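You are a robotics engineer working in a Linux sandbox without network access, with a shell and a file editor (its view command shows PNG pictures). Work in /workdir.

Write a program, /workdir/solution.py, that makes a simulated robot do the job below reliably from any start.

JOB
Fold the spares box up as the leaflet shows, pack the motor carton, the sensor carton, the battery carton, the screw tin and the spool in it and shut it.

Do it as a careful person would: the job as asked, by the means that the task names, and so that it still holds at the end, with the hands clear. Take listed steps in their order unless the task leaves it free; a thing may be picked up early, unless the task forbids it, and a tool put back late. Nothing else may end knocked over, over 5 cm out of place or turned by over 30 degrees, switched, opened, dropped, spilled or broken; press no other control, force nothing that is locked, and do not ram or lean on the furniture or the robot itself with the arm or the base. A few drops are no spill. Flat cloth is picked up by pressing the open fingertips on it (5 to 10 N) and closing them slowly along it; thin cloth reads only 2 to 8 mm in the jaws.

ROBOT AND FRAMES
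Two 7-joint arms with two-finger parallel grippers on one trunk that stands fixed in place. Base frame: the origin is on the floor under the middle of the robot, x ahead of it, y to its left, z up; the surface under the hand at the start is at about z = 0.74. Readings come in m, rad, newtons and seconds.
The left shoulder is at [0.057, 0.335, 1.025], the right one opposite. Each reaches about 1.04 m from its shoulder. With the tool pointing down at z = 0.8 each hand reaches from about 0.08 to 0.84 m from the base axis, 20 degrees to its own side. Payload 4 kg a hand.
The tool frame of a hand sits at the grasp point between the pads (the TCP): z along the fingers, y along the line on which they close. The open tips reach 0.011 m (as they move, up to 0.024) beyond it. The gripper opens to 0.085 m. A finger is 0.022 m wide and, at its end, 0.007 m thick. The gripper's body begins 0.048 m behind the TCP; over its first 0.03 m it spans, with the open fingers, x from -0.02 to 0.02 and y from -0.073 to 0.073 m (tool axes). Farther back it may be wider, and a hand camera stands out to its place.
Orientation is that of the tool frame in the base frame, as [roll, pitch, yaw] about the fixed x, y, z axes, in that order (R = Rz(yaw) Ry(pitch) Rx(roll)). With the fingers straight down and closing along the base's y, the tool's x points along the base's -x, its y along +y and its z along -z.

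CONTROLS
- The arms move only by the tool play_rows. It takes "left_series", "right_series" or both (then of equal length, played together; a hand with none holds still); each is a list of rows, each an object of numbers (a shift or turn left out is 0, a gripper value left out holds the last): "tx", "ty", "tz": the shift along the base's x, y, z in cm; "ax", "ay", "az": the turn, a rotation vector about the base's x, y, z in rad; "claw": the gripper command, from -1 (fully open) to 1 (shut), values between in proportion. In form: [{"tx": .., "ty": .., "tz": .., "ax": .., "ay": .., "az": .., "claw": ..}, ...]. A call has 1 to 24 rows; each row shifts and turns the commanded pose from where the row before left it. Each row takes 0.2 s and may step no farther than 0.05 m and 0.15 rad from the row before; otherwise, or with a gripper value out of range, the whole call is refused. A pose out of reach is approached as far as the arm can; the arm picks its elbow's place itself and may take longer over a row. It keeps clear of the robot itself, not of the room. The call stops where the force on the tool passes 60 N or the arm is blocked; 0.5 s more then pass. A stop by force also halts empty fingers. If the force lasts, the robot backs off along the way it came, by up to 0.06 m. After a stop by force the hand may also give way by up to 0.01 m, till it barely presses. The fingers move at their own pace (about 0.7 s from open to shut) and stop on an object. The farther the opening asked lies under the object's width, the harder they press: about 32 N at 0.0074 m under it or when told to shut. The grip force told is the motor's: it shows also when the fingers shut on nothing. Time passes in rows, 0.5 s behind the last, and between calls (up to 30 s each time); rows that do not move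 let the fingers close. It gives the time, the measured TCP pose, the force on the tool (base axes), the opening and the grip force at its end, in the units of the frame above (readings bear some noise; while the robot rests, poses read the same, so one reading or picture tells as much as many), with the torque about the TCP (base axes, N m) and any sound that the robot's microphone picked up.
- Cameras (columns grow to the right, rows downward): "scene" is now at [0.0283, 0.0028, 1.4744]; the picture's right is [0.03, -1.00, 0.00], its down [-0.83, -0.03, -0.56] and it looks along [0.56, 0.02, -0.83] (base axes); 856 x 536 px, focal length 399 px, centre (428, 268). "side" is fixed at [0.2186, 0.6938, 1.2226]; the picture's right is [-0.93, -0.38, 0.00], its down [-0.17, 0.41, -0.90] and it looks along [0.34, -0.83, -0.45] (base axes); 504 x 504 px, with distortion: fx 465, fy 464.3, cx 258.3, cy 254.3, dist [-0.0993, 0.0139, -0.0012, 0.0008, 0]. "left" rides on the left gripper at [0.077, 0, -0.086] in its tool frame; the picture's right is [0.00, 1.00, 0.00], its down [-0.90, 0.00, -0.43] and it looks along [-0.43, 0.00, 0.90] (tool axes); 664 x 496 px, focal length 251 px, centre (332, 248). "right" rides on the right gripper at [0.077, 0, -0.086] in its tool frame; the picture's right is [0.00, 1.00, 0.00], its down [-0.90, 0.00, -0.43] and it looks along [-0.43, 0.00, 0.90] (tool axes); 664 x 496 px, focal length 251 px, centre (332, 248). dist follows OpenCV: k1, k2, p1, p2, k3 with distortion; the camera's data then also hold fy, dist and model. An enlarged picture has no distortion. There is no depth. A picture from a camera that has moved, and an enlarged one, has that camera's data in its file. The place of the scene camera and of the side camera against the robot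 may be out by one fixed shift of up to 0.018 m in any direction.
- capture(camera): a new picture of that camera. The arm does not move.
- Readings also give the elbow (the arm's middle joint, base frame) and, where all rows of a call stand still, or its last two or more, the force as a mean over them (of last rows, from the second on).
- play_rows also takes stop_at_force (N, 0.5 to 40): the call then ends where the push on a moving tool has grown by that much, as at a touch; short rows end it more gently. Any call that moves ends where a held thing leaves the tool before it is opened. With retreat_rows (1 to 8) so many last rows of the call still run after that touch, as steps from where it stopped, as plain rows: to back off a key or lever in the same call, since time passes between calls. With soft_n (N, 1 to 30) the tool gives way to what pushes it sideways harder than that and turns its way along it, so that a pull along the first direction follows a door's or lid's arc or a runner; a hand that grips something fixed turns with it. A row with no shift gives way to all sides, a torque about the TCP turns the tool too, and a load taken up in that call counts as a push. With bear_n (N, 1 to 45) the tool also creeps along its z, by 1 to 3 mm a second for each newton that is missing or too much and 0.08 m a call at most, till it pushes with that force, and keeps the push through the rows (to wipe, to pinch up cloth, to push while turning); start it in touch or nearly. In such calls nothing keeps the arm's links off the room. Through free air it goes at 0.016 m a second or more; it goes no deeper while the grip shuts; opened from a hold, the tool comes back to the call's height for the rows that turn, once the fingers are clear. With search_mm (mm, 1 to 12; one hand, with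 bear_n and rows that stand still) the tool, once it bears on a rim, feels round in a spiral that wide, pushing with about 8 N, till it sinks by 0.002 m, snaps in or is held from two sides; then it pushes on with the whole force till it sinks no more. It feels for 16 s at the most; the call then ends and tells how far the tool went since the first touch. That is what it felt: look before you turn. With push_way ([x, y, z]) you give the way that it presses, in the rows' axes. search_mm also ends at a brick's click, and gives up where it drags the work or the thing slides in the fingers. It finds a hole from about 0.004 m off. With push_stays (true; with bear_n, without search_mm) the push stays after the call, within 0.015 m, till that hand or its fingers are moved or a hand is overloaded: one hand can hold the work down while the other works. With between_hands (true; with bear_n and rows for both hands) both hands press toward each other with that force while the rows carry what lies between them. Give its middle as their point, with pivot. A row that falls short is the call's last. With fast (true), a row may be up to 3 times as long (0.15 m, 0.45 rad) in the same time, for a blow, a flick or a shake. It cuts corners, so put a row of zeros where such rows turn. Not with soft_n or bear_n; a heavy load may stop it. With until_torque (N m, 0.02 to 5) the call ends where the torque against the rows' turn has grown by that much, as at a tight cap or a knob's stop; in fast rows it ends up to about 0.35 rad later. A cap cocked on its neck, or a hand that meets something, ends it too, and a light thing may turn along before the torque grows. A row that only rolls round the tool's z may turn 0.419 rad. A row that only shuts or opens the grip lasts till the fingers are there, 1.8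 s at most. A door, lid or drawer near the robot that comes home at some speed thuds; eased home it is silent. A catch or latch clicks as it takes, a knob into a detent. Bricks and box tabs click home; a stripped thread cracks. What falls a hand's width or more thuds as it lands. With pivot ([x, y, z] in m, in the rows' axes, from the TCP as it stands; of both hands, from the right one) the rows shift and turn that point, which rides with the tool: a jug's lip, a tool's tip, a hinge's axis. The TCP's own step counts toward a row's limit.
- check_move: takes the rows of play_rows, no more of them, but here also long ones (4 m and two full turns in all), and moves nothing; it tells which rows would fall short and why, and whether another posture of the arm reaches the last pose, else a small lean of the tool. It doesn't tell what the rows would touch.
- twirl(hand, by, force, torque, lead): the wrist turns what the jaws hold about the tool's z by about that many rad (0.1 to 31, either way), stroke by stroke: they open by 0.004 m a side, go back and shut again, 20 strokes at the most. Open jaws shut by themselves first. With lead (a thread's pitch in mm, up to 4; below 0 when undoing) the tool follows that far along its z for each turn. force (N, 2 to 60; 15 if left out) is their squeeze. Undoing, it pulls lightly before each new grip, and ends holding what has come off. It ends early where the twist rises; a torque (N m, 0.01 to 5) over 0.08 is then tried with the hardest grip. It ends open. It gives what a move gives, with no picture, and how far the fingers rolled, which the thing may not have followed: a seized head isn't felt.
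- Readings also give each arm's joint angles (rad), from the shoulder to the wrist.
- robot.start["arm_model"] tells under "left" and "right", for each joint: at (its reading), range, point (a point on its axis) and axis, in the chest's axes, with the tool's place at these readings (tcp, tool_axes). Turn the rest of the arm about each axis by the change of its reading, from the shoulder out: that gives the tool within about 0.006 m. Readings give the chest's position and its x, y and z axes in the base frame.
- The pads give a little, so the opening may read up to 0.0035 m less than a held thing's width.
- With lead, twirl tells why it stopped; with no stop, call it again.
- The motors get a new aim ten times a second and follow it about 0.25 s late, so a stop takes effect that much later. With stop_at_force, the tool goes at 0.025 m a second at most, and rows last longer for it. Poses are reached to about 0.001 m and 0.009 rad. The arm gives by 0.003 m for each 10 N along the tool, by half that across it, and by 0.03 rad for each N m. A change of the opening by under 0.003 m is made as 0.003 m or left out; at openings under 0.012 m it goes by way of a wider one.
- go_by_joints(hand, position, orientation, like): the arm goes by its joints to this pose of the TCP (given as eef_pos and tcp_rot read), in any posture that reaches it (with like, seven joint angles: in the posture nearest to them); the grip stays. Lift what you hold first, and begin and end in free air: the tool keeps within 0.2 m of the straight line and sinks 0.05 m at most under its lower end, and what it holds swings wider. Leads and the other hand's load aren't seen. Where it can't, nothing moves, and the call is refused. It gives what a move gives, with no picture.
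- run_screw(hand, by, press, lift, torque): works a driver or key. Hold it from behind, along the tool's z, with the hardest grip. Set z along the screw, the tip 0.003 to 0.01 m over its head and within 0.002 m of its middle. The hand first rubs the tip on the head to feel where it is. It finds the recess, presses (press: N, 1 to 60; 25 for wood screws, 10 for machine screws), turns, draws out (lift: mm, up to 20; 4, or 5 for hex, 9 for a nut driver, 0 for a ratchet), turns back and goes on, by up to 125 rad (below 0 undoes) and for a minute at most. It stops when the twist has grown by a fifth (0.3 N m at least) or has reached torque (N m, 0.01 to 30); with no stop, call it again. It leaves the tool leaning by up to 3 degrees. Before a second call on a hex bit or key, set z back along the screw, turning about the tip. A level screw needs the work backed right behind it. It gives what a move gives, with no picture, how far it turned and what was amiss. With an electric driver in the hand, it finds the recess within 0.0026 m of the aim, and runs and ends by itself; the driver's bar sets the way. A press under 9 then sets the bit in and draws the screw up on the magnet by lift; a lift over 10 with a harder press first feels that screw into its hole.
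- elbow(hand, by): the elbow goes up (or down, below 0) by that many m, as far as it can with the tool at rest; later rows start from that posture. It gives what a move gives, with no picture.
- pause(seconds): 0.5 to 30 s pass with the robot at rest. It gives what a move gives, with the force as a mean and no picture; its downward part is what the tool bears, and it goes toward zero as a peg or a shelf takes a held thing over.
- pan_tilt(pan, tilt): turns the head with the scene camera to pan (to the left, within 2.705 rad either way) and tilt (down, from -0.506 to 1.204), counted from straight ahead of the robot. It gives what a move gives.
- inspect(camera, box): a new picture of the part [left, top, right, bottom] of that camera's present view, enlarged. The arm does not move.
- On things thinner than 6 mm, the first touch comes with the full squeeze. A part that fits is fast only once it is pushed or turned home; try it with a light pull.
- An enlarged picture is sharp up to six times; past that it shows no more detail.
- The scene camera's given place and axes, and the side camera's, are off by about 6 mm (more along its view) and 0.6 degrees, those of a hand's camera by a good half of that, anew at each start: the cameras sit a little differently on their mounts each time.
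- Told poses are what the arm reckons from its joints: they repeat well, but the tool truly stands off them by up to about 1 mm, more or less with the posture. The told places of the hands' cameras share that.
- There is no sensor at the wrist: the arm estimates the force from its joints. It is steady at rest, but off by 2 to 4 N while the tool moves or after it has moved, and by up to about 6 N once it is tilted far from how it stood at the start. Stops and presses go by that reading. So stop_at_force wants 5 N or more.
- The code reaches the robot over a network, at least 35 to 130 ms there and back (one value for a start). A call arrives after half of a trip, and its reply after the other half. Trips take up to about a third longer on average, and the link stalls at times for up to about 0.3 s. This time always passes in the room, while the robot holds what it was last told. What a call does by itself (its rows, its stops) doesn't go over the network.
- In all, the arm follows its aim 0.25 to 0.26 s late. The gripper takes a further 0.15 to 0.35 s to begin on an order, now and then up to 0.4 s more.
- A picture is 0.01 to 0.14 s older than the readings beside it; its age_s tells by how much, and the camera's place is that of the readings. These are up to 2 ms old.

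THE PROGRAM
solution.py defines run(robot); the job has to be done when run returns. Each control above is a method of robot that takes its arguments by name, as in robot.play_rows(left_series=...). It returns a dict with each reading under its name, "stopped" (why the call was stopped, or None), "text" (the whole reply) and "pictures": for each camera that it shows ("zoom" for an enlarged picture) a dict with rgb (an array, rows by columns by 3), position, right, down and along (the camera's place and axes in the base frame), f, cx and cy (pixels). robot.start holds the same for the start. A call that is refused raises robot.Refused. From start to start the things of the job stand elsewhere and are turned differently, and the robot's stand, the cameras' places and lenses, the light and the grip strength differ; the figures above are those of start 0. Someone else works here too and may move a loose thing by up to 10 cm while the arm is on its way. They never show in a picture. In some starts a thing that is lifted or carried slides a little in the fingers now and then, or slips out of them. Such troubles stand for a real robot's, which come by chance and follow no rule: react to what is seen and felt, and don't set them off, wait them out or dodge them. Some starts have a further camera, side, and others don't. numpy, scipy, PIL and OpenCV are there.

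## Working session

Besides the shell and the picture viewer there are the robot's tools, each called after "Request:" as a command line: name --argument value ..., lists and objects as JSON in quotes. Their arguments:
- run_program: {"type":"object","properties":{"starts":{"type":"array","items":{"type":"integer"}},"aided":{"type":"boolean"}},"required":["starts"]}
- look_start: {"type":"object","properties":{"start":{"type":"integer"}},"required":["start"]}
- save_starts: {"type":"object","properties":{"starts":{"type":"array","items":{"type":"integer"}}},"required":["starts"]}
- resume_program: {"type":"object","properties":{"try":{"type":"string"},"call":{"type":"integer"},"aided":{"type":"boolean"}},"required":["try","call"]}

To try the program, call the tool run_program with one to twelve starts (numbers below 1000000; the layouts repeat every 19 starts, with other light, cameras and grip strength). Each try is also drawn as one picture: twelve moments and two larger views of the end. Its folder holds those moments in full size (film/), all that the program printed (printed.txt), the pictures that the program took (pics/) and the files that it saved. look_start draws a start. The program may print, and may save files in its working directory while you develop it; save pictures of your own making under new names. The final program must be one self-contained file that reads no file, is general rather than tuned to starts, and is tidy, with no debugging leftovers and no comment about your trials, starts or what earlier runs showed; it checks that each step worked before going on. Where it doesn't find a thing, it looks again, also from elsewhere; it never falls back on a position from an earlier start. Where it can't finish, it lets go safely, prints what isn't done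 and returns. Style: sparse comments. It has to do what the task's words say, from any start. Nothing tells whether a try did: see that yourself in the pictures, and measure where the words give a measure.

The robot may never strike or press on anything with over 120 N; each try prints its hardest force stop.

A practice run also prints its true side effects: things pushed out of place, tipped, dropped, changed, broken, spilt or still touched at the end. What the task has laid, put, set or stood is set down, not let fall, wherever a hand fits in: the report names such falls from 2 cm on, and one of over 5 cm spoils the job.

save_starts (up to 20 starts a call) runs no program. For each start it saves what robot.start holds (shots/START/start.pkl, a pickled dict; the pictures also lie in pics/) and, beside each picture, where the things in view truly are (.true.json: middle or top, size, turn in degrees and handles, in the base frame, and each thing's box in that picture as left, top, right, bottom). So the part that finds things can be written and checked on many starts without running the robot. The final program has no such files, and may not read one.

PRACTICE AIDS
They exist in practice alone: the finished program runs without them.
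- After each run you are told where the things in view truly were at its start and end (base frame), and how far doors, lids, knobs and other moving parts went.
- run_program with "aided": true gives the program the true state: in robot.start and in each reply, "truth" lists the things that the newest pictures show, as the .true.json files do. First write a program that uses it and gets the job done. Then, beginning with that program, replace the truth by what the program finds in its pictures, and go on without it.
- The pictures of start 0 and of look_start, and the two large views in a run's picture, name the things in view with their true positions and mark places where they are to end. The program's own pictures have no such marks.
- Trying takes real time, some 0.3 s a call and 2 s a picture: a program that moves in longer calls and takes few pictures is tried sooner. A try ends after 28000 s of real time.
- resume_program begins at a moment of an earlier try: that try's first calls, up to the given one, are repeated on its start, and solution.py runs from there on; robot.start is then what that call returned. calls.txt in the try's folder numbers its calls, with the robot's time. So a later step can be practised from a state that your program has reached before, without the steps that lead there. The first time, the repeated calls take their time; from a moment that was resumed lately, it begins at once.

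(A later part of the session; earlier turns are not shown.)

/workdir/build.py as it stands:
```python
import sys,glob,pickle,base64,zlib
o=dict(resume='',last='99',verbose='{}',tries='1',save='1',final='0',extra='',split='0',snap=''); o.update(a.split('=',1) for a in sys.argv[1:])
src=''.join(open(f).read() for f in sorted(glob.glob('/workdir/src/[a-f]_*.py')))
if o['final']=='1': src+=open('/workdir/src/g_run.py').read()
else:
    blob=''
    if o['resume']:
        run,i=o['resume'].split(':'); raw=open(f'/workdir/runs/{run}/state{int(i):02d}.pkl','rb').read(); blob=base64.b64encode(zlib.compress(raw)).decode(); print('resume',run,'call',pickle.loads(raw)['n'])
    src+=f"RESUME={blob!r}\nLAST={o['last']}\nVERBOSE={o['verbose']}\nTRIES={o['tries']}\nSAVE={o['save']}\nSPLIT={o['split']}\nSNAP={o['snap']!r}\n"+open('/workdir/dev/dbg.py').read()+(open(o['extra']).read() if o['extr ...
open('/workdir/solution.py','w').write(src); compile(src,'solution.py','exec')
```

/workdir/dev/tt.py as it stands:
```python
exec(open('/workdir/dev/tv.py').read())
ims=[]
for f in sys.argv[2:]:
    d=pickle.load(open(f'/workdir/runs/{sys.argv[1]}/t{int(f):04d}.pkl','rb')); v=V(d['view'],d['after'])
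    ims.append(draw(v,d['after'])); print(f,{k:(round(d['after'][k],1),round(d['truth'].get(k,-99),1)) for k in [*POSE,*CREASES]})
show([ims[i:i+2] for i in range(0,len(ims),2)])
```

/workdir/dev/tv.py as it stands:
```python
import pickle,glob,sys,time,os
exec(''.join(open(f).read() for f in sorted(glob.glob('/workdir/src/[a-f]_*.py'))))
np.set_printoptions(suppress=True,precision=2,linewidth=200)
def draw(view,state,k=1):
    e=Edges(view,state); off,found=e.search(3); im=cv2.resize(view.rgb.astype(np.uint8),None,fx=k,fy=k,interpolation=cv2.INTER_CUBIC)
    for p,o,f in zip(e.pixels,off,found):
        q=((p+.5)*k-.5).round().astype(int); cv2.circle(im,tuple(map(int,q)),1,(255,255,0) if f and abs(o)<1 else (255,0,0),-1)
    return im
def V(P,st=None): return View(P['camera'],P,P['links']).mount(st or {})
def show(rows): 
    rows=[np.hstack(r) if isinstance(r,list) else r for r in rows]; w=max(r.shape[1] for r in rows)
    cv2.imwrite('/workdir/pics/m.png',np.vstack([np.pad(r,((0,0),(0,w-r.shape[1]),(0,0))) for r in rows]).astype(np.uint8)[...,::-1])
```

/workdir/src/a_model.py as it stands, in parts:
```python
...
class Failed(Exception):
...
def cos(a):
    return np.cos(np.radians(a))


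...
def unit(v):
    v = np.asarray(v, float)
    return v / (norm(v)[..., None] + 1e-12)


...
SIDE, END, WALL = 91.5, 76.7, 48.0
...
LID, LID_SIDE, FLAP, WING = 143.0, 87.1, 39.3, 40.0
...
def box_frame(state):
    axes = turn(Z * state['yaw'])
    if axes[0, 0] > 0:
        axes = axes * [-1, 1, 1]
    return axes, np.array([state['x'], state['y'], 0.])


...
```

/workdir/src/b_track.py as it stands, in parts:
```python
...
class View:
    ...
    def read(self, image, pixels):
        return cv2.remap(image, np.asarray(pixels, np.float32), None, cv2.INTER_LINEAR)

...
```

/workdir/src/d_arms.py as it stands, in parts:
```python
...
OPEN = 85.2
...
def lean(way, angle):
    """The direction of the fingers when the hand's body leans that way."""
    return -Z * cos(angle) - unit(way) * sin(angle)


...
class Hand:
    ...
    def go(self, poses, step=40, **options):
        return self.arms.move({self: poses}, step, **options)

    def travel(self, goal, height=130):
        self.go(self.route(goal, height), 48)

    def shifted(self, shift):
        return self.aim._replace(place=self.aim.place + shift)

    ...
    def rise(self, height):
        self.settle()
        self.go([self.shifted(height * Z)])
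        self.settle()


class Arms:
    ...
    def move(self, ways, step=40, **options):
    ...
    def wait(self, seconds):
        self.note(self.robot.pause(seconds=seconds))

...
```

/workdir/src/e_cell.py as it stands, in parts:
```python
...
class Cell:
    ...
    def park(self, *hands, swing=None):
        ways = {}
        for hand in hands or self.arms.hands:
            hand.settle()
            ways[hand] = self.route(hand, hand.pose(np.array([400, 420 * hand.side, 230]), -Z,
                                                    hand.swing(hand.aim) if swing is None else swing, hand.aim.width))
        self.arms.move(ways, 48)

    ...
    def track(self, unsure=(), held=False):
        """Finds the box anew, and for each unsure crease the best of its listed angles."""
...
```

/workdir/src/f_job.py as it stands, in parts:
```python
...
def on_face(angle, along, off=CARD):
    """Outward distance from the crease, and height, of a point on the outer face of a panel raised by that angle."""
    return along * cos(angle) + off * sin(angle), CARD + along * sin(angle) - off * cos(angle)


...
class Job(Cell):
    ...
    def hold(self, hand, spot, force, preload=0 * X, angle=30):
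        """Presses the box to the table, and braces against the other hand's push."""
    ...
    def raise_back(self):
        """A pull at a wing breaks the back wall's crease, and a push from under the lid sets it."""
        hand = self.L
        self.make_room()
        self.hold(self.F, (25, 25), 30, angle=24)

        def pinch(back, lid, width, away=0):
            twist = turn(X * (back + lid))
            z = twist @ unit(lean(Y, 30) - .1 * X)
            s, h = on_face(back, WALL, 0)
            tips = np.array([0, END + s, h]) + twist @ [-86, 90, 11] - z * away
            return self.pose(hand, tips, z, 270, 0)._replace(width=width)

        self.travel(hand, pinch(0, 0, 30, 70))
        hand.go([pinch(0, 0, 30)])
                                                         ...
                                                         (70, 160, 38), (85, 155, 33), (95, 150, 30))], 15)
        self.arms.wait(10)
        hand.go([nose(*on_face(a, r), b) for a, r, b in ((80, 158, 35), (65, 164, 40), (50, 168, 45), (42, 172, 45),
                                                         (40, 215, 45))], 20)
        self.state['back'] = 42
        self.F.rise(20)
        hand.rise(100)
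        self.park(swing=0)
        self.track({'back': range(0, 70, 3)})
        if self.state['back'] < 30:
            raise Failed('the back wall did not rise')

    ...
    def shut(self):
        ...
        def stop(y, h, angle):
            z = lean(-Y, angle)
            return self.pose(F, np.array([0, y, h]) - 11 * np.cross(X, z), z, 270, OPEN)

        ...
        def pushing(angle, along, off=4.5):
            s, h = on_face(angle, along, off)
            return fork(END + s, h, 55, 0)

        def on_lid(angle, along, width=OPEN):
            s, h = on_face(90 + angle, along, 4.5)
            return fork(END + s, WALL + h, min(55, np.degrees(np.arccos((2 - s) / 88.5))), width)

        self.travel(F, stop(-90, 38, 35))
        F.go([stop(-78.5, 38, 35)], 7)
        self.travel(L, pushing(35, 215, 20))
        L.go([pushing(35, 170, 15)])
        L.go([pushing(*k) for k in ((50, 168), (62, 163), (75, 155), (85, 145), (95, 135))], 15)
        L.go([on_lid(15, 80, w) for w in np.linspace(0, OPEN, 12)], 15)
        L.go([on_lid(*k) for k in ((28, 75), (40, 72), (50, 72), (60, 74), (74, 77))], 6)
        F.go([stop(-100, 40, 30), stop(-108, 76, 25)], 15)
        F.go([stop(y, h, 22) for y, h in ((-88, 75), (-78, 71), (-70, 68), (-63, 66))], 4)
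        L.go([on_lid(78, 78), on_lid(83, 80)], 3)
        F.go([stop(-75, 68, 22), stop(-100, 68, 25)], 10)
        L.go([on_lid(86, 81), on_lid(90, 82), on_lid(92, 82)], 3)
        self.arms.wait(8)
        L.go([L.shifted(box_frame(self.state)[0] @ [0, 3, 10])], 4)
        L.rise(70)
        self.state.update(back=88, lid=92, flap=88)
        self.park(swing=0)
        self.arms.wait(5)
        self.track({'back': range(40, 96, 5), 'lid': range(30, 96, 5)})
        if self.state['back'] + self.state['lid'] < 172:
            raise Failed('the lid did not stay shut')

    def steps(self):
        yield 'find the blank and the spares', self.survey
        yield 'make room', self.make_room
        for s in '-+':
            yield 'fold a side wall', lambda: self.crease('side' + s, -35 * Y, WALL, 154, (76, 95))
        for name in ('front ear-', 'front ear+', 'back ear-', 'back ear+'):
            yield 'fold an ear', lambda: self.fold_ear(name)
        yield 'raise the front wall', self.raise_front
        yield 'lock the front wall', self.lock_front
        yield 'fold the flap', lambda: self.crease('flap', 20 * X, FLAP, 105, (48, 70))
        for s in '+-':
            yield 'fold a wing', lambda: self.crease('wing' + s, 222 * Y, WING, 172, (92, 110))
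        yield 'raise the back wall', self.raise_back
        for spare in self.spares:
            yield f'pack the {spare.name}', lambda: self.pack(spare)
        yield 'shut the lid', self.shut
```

Request:
resume_program --try "050_start6" --call 372 --aided true

```text
start 6: the program ran to its end; ended at 896 s after 59 calls; force stops 0; side effects: none; picture: runs/051_start6/film.png
truly, at the start (base frame, m): spares box middle [0.462, 0.166, 0.741], turned 155.0 degrees; motor carton middle [0.696, 0.207, 0.75], turned -146.0 degrees; spares box inside top [0.461, 0.165, 0.743], turned 155.0 degrees; sensor carton middle [0.651, 0.087, 0.749], turned 83.0 degrees; battery carton middle [0.651, 0.005, 0.748], turned 98.0 degrees; screw tin middle [0.709, 0.028, 0.748], turned -99.0 degrees; spool middle [0.639, -0.131, 0.749], turned 13.0 degrees; spares box inner wall middle [0.528, 0.307, 0.741], turned to -0.0 degrees (shut 90.0, open 0.0); spares box wall top middle [0.517, 0.282, 0.741], turned to -0.0 degrees (shut 90.0, open 0.0); spares box front wall middle [0.505, 0.258, 0.741], turned to -0.0 degrees (shut 90.0, open 0.0); spares box right front ear middle [0.401, 0.308, 0.741], turned to -0.0 degrees (shut 90.0, open 0.0); spares box left front ear middle [0.61, 0.21, 0.741], turned to -0.0 degrees (shut 90.0, open 0.0); alcohol bottle middle [0.453, -0.258, 0.786], turned -90.0 degrees; flux bottle middle [0.392, -0.258, 0.772], turned -90.0 degrees; glue remover bottle middle [0.515, -0.258, 0.777], turned -90.0 degrees; lens fluid bottle middle [0.335, -0.258, 0.781], turned -90.0 degrees
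truly, at the end (base frame, m): spares box middle [0.444, 0.164, 0.741], turned -180.0 degrees; motor carton middle [0.407, 0.191, 0.753], turned 180.0 degrees; spares box inside top [0.444, 0.163, 0.743], turned -180.0 degrees; sensor carton middle [0.496, 0.135, 0.752], turned 0.0 degrees; battery carton middle [0.488, 0.188, 0.751], turned -180.0 degrees; screw tin middle [0.386, 0.137, 0.751], turned -101.0 degrees; cleaning caddy middle [0.42, -0.45, 0.754], turned -90.0 degrees; spares box lid flap middle [0.444, 0.228, 0.809], turned to 89.0 degrees (shut 90.0, open 0.0); alcohol bottle middle [0.453, -0.258, 0.786], turned -90.0 degrees; flux bottle middle [0.392, -0.258, 0.772], turned -90.0 degrees; spares box wall top middle [0.444, 0.238, 0.79], turned to 89.7 degrees (shut 90.0, open 0.0); lens fluid bottle middle [0.335, -0.258, 0.781], turned -90.0 degrees; spares box front wall middle [0.444, 0.241, 0.766], turned to 89.4 degrees (shut 90.0, open 0.0); glue remover bottle middle [0.515, -0.258, 0.777], turned -90.0 degrees; spares box inner wall middle [0.444, 0.234, 0.766], turned to 89.5 degrees (shut 90.0, open 0.0); contact cleaner bottle middle [0.575, -0.258, 0.79], turned -90.0 degrees
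truly, parts that move: spares box inner wall turns from 90 (shut) to 0 (open) degrees: -0 at the start, -0 to 89.5 on the way, 89.5 at the end; spares box wall top turns from 90 (shut) to 0 (open) degrees: -0 at the start, -0 to 89.8 on the way, 89.7 at the end; spares box front wall turns from 90 (shut) to 0 (open) degrees: -0 at the start, -0 to 89.4 on the way, 89.4 at the end; spares box right front ear turns from 90 (shut) to 0 (open) degrees: -0 at the start, -0 to 89.6 on the way, 89.6 at the end; spares box left front ear turns from 90 (shut) to 0 (open) degrees: -0 at the start, -0 to -0 on the way, -0 at the end; spares box right side turns from 90 (shut) to 0 (open) degrees: 89.3 at the start, 89.3 to 89.3 on the way, 89.3 at the end; spares box right back ear turns from 90 (shut) to 0 (open) degrees: 88.1 at the start, 88.1 to 90.1 on the way, 89.3 at the end; spares box back wall turns from 90 (shut) to 0 (open) degrees: -0 at the start, -0 to 90.5 on the way, 85.9 at the end
 spot 409 spool right 0.68 [436.5 126.8   3. ] 0 err [ 1.5 -0.2] 0
STEP 19 shut the lid call 410
 track 411 443 160 179.8 err 1.1 0.0 -0.2 agree 0.44 
   . 412 F [  14 -152  148] w85 [ 0 -1  0] L [ 41 580 230] w48 [2 1 0] ba=43 li=0 fl=57 wi-=95 wi+=101 box 1 0
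   . 413 F [   0 -100   32] w85 [ 0 -1  0] L [ 41 580 230] w48 [ 0 -1  1] ba=43 li=0 fl=57 wi-=95 wi+=101 box 1 0
   . 414 F [  0 -88  32] w85 [ 0 -1  0] L [ 41 580 230] w48 [ 1 -1  0] ba=43 li=0 fl=57 wi-=95 wi+=101 box 1 0
   . 415 F [  0 -88  32] w85 [ 0 -1  0] L [ -1 266 106] w0 [ 0 -1  3] ba=43 li=0 fl=57 wi-=95 wi+=101 box 1 0
   . 416 F [  0 -88  32] w85 [ 0 -1  0] L [ -1 226  84] w0 [-1 -2  5] ba=43 li=0 fl=57 wi-=95 wi+=101 box 1 0
   . 417 F [  0 -88  32] w85 [ 0 -1  0] L [  0  72 133] w0 [-2  1  1] ba=90 li=6 fl=57 wi-=95 wi+=101 box 1 0
   . 418 F [  0 -89  32] w85 [ 0 -2  0] L [-1 86 90] w85 [1 1 3] ba=90 li=12 fl=57 wi-=95 wi+=101 box 2 -1
   . 419 F [  0 -89  32] w85 [ 0 -2  0] L [ 0 43 50] w85 [0 0 2] ba=90 li=72 fl=57 wi-=95 wi+=101 box 2 -1
   . 420 F [   0 -119   72] w85 [0 0 1] L [ 0 43 50] w85 [0 0 2] ba=90 li=72 fl=57 wi-=95 wi+=101 box 2 -1
   . 421 F [ -1 -75  62] w85 [ 1 -4  0] L [ 0 44 51] w86 [0 2 3] ba=86 li=77 fl=90 wi-=95 wi+=101 box 2 1
   . 422 F [ -1 -75  63] w85 [ 1 -4  0] L [-1 41 54] w87 [ 4  7 15] ba=86 li=79 fl=90 wi-=95 wi+=101 box 1 0
   . 423 F [   0 -111   64] w85 [0 0 0] L [-2 39 53] w87 [ 3  6 16] ba=86 li=79 fl=89 wi-=95 wi+=101 box 1 -2
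   . 424 F [   0 -110   64] w85 [0 0 0] L [-3 35 56] w86 [ 3  8 29] ba=88 li=76 fl=92 wi-=95 wi+=101 box -1 -4
   . 425 F [   0 -110   64] w85 [0 0 0] L [-3 35 56] w86 [ 3  7 29] ba=88 li=76 fl=92 wi-=95 wi+=101 box -1 -4
   . 426 F [   0 -110   64] w85 [0 0 0] L [-3 38 57] w87 [ 0  0 15] ba=86 li=79 fl=89 wi-=95 wi+=101 box -1 -4
   . 427 F [   0 -110   64] w85 [0 0 0] L [ -1  42 116] w85 [-1 -1  0] ba=86 li=79 fl=89 wi-=95 wi+=101 box -1 -4
   . 428 F [  30 -213  191] w85 [ 0  0 -1] L [ 41 580 230] w85 [0 0 2] ba=86 li=79 fl=89 wi-=95 wi+=101 box -1 -4
   . 429 F [  45 -262  230] w85 [1 0 0] L [ 41 580 230] w85 [2 2 1] ba=86 li=79 fl=89 wi-=95 wi+=101 box -1 -4
   . 430 F [  45 -261  230] w85 [1 0 0] L [ 41 580 230] w85 [2 2 1] ba=86 li=79 fl=89 wi-=95 wi+=101 box -1 -4
 track 431 445 165 179.9 err 1.3 0.7 -0.1 agree 0.43 ba=90(~86) li=75(~79)
FAILED 431 shut the lid the lid did not stay shut
END 19 call 431 x=444 y=164 ya=-180 in=90 to=90 fr=89 fe+=90 fe-=90 si+=89 be+=89 ba=86 wi+=101 li=79 be-=89 wi-=95 fl=89 si-=89
```

```bash
cd /workdir && head -c 1500 runs/051_start6/printed.txt
```

```text
STEP 17 pack the screw tin call 372
 track 373 443 160 179.8 err 1.1 0.1 -0.2 agree 0.44 
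 spot 374 screw tin scene 0.75 [708.2  27.2   0. ] 0 err [-0.8 -0.8] 0
 spot 377 screw tin left 0.73 [710.6  28.2   0. ] 0 err [1.6 0.2] 0
 spot 390 screw tin left 0.80 [385.5 133.1   3. ] 0 err [1.5 1.1] 0
STEP 18 pack the spool call 391
 track 392 443 160 179.8 err 1.1 0.0 -0.2 agree 0.45 
 spot 396 spool right 0.71 [ 640.1 -131.8    0. ] 0 err [ 1.1 -0.8] 0
 spot 409 spool right 0.68 [436.5 126.8   3. ] 0 err [ 1.5 -0.2] 0
STEP 19 shut the lid call 410
 track 411 443 160 179.8 err 1.1 0.0 -0.2 agree 0.44 
   . 412 F [  14 -152  148] w85 [ 0 -1  0] L [ 41 580 230] w48 [2 1 0] ba=43 li=0 fl=57 wi-=95 wi+=101 box 1 0
   . 413 F [   0 -100   32] w85 [ 0 -1  0] L [ 41 580 230] w48 [ 0 -1  1] ba=43 li=0 fl=57 wi-=95 wi+=101 box 1 0
   . 414 F [  0 -88  32] w85 [ 0 -1  0] L [ 41 580 230] w48 [ 1 -1  0] ba=43 li=0 fl=57 wi-=95 wi+=101 box 1 0
   . 415 F [  0 -88  32] w85 [ 0 -1  0] L [ -1 266 106] w0 [ 0 -1  3] ba=43 li=0 fl=57 wi-=95 wi+=101 box 1 0
   . 416 F [  0 -88  32] w85 [ 0 -1  0] L [ -1 226  84] w0 [-1 -2  5] ba=43 li=0 fl=57 wi-=95 wi+=101 box 1 0
   . 417 F [  0 -88  32] w85 [ 0 -1  0] L [  0  72 133] w0 [-2  1  1] ba=90 li=6 fl=57 wi-=95 wi+=101 box 1 0
   . 418 F [  0 -89  32] w85 [ 0 -2  0] L [-1 86 90] w85 [1 1 3] ba=90 li=12 fl=57 wi-=95 wi+=101 box 2 -1
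   . 419 F [  0 -89  32] w85 [ 0 -2  0] L [ 0 43 50] w85 [0 0 2] ba=90 li=72 fl=57 wi-=95 wi+=101 box 2 -1
   . 420 F [   0
```

```bash
cd /workdir && python3 dev/tt.py 051_start6 411 431 >/dev/null
```

```text
(no output)
```

View /workdir/pics/m.png

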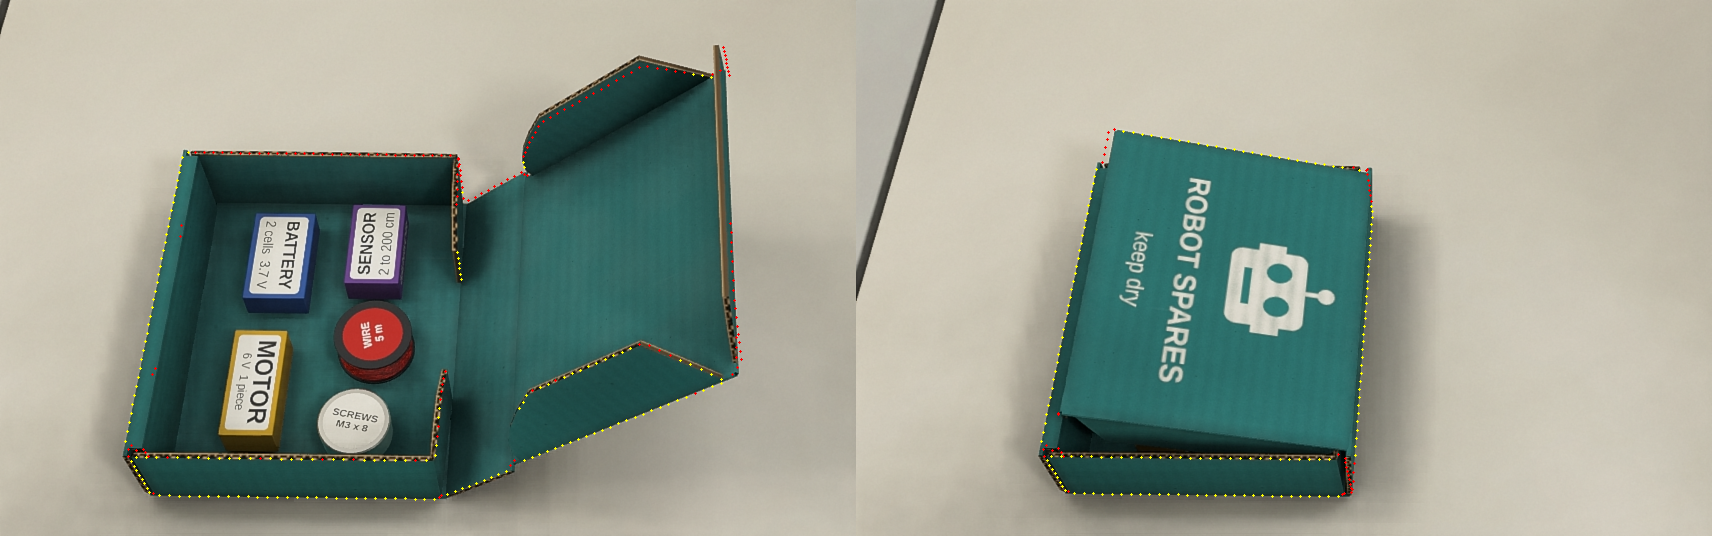

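```bash
cd /workdir && python3 - <<'E'
s=open('src/f_job.py').read()
old=s[s.index("        self.travel(F, stop(-90, 38, 35))"):s.index("    def steps(self):")]
new='''        self.travel(F, stop(-90, 38, 35))
        F.go([stop(-78.5, 38, 35)], 7)
        if self.state['lid'] < 20:
            self.travel(L, pushing(35, 215, 20))
            L.go([pushing(35, 170, 15)])
            L.go([pushing(*k) for k in ((50, 168), (62, 163), (75, 155), (85, 145), (95, 135))], 15)
            L.go([on_lid(15, 80, w) for w in np.linspace(0, OPEN, 12)], 15)
            L.go([on_lid(*k) for k in ((28, 75), (40, 72), (50, 72))], 6)
        else:
            self.travel(L, on_lid(50, 72)._replace(place=on_lid(50, 72).place + 110 * box_frame(self.state)[0][:, 1]))
            L.go([on_lid(50, 72)], 8)
        self.state.update(back=85, lid=50)
        L.go([on_lid(60, 74), on_lid(72, 76)], 6)
        F.go([stop(-100, 40, 30), stop(-110, 84, 25)], 15)
        F.go([stop(y, h, 22) for y, h in ((-90, 84), (-78, 77), (-67, 72), (-56, 70))], 4)
        self.arms.move({L: [on_lid(76, 77), on_lid(80, 79)], F: [stop(-57, 67, 22), stop(-60, 66, 22)]}, 2.5)
        F.go([stop(-75, 68, 22), stop(-100, 68, 25)], 10)
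        jammed = L.go([on_lid(85, 81), on_lid(90, 82), on_lid(92, 82)], 3, stop_at_force=14)['stopped']
        self.arms.wait(1 if jammed else 10)
        L.go([L.shifted(box_frame(self.state)[0] @ [0, 3, 10])], 4)
        L.rise(70)
        self.state.update(back=88, lid=92, flap=88)
        self.park(swing=0)
        self.arms.wait(5)
        self.track({'back': range(40, 96, 5), 'lid': range(30, 96, 5)})
        if self.state['back'] + self.state['lid'] < 174:
            raise Failed('the lid did not stay shut')

'''
s=s.replace(old,new)
s=s.replace("""            z = twist @ unit(lean(Y, 30) - .1 * X)
            s, h = on_face(back, WALL, 0)
            tips = np.array([0, END + s, h]) + twist @ [-86, 90, 11] - z * away""","""            z = twist @ unit(lean(Y, 30) + cos(30) * slope * -X)
            s, h = on_face(back, WALL, 0)
            tips = np.array([0, END + s, h]) + twist @ [11 * slope - LID_SIDE, 90, 11] - z * away""")
s=s.replace("""        self.hold(self.F, (25, 25), 30, angle=24)
""","""        self.hold(self.F, (25, 25), 30, angle=24)
        slope = np.tan(np.radians(self.state['wing-'] - 90))
""").replace("self.track({'back': range(0, 70, 3)})","self.track({'back': range(0, 70, 3), 'wing-': range(84, 110, 4)})")
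open('src/f_job.py','w').write(s)
E
python3 build.py resume=051_start6:19 verbose="{19:['back','lid','flap','wing-','wing+']}" split=4
```

```text
resume 051_start6 call 410
```

Request:
resume_program --try "051_start6" --call 410 --aided true

```text
start 6: the program ran to its end; ended at 909 s after 36 calls; force stops 0; side effects: none; picture: runs/052_start6/film.png
truly, at the start (base frame, m): spares box middle [0.462, 0.166, 0.741], turned 155.0 degrees; motor carton middle [0.696, 0.207, 0.75], turned -146.0 degrees; spares box inside top [0.461, 0.165, 0.743], turned 155.0 degrees; sensor carton middle [0.651, 0.087, 0.749], turned 83.0 degrees; battery carton middle [0.651, 0.005, 0.748], turned 98.0 degrees; screw tin middle [0.709, 0.028, 0.748], turned -99.0 degrees; spool middle [0.639, -0.131, 0.749], turned 13.0 degrees; spares box inner wall middle [0.528, 0.307, 0.741], turned to -0.0 degrees (shut 90.0, open 0.0); spares box wall top middle [0.517, 0.282, 0.741], turned to -0.0 degrees (shut 90.0, open 0.0); spares box front wall middle [0.505, 0.258, 0.741], turned to -0.0 degrees (shut 90.0, open 0.0); spares box right front ear middle [0.401, 0.308, 0.741], turned to -0.0 degrees (shut 90.0, open 0.0); spares box left front ear middle [0.61, 0.21, 0.741], turned to -0.0 degrees (shut 90.0, open 0.0); alcohol bottle middle [0.453, -0.258, 0.786], turned -90.0 degrees; flux bottle middle [0.392, -0.258, 0.772], turned -90.0 degrees; glue remover bottle middle [0.515, -0.258, 0.777], turned -90.0 degrees; lens fluid bottle middle [0.335, -0.258, 0.781], turned -90.0 degrees
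truly, at the end (base frame, m): spares box middle [0.441, 0.163, 0.741], turned 180.0 degrees; motor carton middle [0.405, 0.189, 0.753], turned 180.0 degrees; spares box inside top [0.441, 0.161, 0.743], turned 180.0 degrees; sensor carton middle [0.493, 0.133, 0.752], turned 0.0 degrees; battery carton middle [0.485, 0.186, 0.751], turned 180.0 degrees; screw tin middle [0.384, 0.135, 0.751], turned -101.0 degrees; spool middle [0.435, 0.129, 0.752], turned 12.0 degrees; cleaning caddy middle [0.42, -0.45, 0.754], turned -90.0 degrees; alcohol bottle middle [0.453, -0.258, 0.786], turned -90.0 degrees; flux bottle middle [0.392, -0.258, 0.772], turned -90.0 degrees; spares box wall top middle [0.442, 0.236, 0.79], turned to 89.7 degrees (shut 90.0, open 0.0); lens fluid bottle middle [0.335, -0.258, 0.781], turned -90.0 degrees; spares box front wall middle [0.442, 0.24, 0.766], turned to 89.4 degrees (shut 90.0, open 0.0); glue remover bottle middle [0.515, -0.258, 0.777], turned -90.0 degrees; spares box inner wall middle [0.442, 0.232, 0.766], turned to 89.5 degrees (shut 90.0, open 0.0); spares box lid flap middle [0.442, 0.228, 0.767], turned to 86.1 degrees (shut 90.0, open 0.0)
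truly, parts that move: spares box inner wall turns from 90 (shut) to 0 (open) degrees: -0 at the start, -0 to 89.5 on the way, 89.5 at the end; spares box wall top turns from 90 (shut) to 0 (open) degrees: -0 at the start, -0 to 89.7 on the way, 89.7 at the end; spares box front wall turns from 90 (shut) to 0 (open) degrees: -0 at the start, -0 to 89.4 on the way, 89.4 at the end; spares box right front ear turns from 90 (shut) to 0 (open) degrees: -0 at the start, -0 to -0 on the way, -0 at the end; spares box left front ear turns from 90 (shut) to 0 (open) degrees: -0 at the start, -0 to -0 on the way, -0 at the end; spares box left lid wing turns from 90 (shut) to 0 (open) degrees: 95.2 at the start, 95.2 to 95.2 on the way, 95.2 at the end; spares box left back ear turns from 90 (shut) to 0 (open) degrees: 87.6 at the start, 87.6 to 90.1 on the way, 89.4 at the end; spares box left side turns from 90 (shut) to 0 (open) degrees: 89.3 at the start, 89.3 to 89.3 on the way, 89.3 at the end
425 F [  0 -88  32] w85 [ 0 -2  0] L [ 0 53 62] w85 [ 0 -2  4] ba=90 li=47 fl=57 wi-=95 wi+=101 box 1 0
   . 426 F [  0 -88  32] w85 [ 0 -2  0] L [ 0 47 55] w85 [-1  1  3] ba=90 li=62 fl=57 wi-=95 wi+=101 box 1 -1
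   . 427 F [  0 -88  32] w85 [ 0 -2  0] L [ 1 44 51] w85 [ 0 -1  4] ba=90 li=70 fl=57 wi-=95 wi+=101 box 1 0
   . 428 F [   0 -114   57] w85 [ 0  0 -1] L [ 1 44 51] w85 [0 0 4] ba=90 li=70 fl=57 wi-=95 wi+=101 box 1 0
   . 429 F [   0 -120   80] w85 [ 1 -1 -1] L [ 1 44 51] w85 [-1 -1  3] ba=90 li=70 fl=57 wi-=95 wi+=101 box 1 0
   . 430 F [  -1 -107   79] w85 [ 0 -1 -1] L [ 1 44 51] w85 [-1 -1  3] ba=90 li=70 fl=57 wi-=95 wi+=101 box 1 0
   . 431 F [  0 -94  76] w85 [ 0  0 -1] L [ 1 44 51] w85 [ 0 -1  3] ba=90 li=70 fl=57 wi-=95 wi+=101 box 1 0
   . 432 F [  0 -83  71] w85 [ 0 -3  0] L [ 1 44 51] w85 [0 0 3] ba=88 li=74 fl=75 wi-=95 wi+=101 box 1 0
   . 433 F [ -1 -71  66] w85 [ 0 -5 -1] L [ 0 45 51] w86 [0 1 4] ba=86 li=76 fl=96 wi-=95 wi+=101 box 1 1
   . 434 F [ -1 -67  65] w85 [ 1 -5 -1] L [ 0 45 51] w85 [0 2 4] ba=86 li=76 fl=105 wi-=95 wi+=101 box 1 1
   . 435 F [ -1 -71  61] w85 [ 0 -5 -3] L [ 0 43 49] w86 [1 3 5] ba=86 li=79 fl=101 wi-=95 wi+=101 box 1 1
   . 436 F [ -1 -71  61] w85 [ 0 -6 -3] L [ 0 42 49] w86 [1 2 6] ba=86 li=81 fl=100 wi-=95 wi+=101 box 1 1
   . 437 F [   0 -102   63] w85 [ 0  0 -1] L [ 0 42 47] w86 [-2  1  3] ba=86 li=82 fl=92 wi-=95 wi+=101 box 1 -1
   . 438 F [   0 -110   63] w85 [ 0  0 -1] L [ 1 40 47] w85 [1 2 1] ba=86 li=82 fl=92 wi-=95 wi+=101 box 2 -2
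   . 439 F [   0 -110   63] w85 [0 1 0] L [ 0 38 37] w85 [0 1 4] ba=88 li=93 fl=86 wi-=95 wi+=100 box 2 -3
   . 440 F [   0 -110   63] w85 [0 1 0] L [ 0 38 36] w85 [0 0 3] ba=88 li=94 fl=86 wi-=95 wi+=100 box 2 -3
   . 441 F [   0 -110   63] w85 [0 1 0] L [ 1 41 46] w85 [ 0 -1 -1] ba=88 li=94 fl=86 wi-=95 wi+=100 box 2 -3
   . 442 F [   0 -110   63] w85 [0 1 0] L [  1  41 116] w85 [1 0 1] ba=88 li=94 fl=86 wi-=95 wi+=100 box 2 -3
   . 443 F [  30 -212  192] w85 [ 0 -2 -1] L [ 41 580 230] w85 [ 2 -1  1] ba=88 li=94 fl=86 wi-=95 wi+=100 box 2 -3
   . 444 F [  44 -261  230] w85 [ 1  1 -1] L [ 41 580 230] w85 [3 1 2] ba=88 li=94 fl=86 wi-=95 wi+=100 box 2 -3
   . 445 F [  44 -260  230] w85 [ 1  1 -1] L [ 41 580 230] w85 [3 1 2] ba=88 li=94 fl=86 wi-=95 wi+=100 box 2 -3
 track 446 443 163 179.7 err 2.1 0.3 -0.3 agree 0.42 ba=89(~88) li=90(~94)
END 20 call 446 x=441 y=163 ya=180 in=90 to=90 fr=89 fe+=90 fe-=90 si+=89 be+=89 ba=88 wi+=100 li=94 be-=89 wi-=95 fl=86 si-=89
```

```bash
cd /workdir && ls && wc -l src/*.py dev/dbg.py build.py
```

```text
__pycache__
build.py
dev
geo.py
ov.py
pics
runs
shots
solution.py
src
start0
  159 src/a_model.py
  224 src/b_track.py
  121 src/c_things.py
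  185 src/d_arms.py
  236 src/e_cell.py
  345 src/f_job.py
   88 dev/dbg.py
   10 build.py
 1368 total
```

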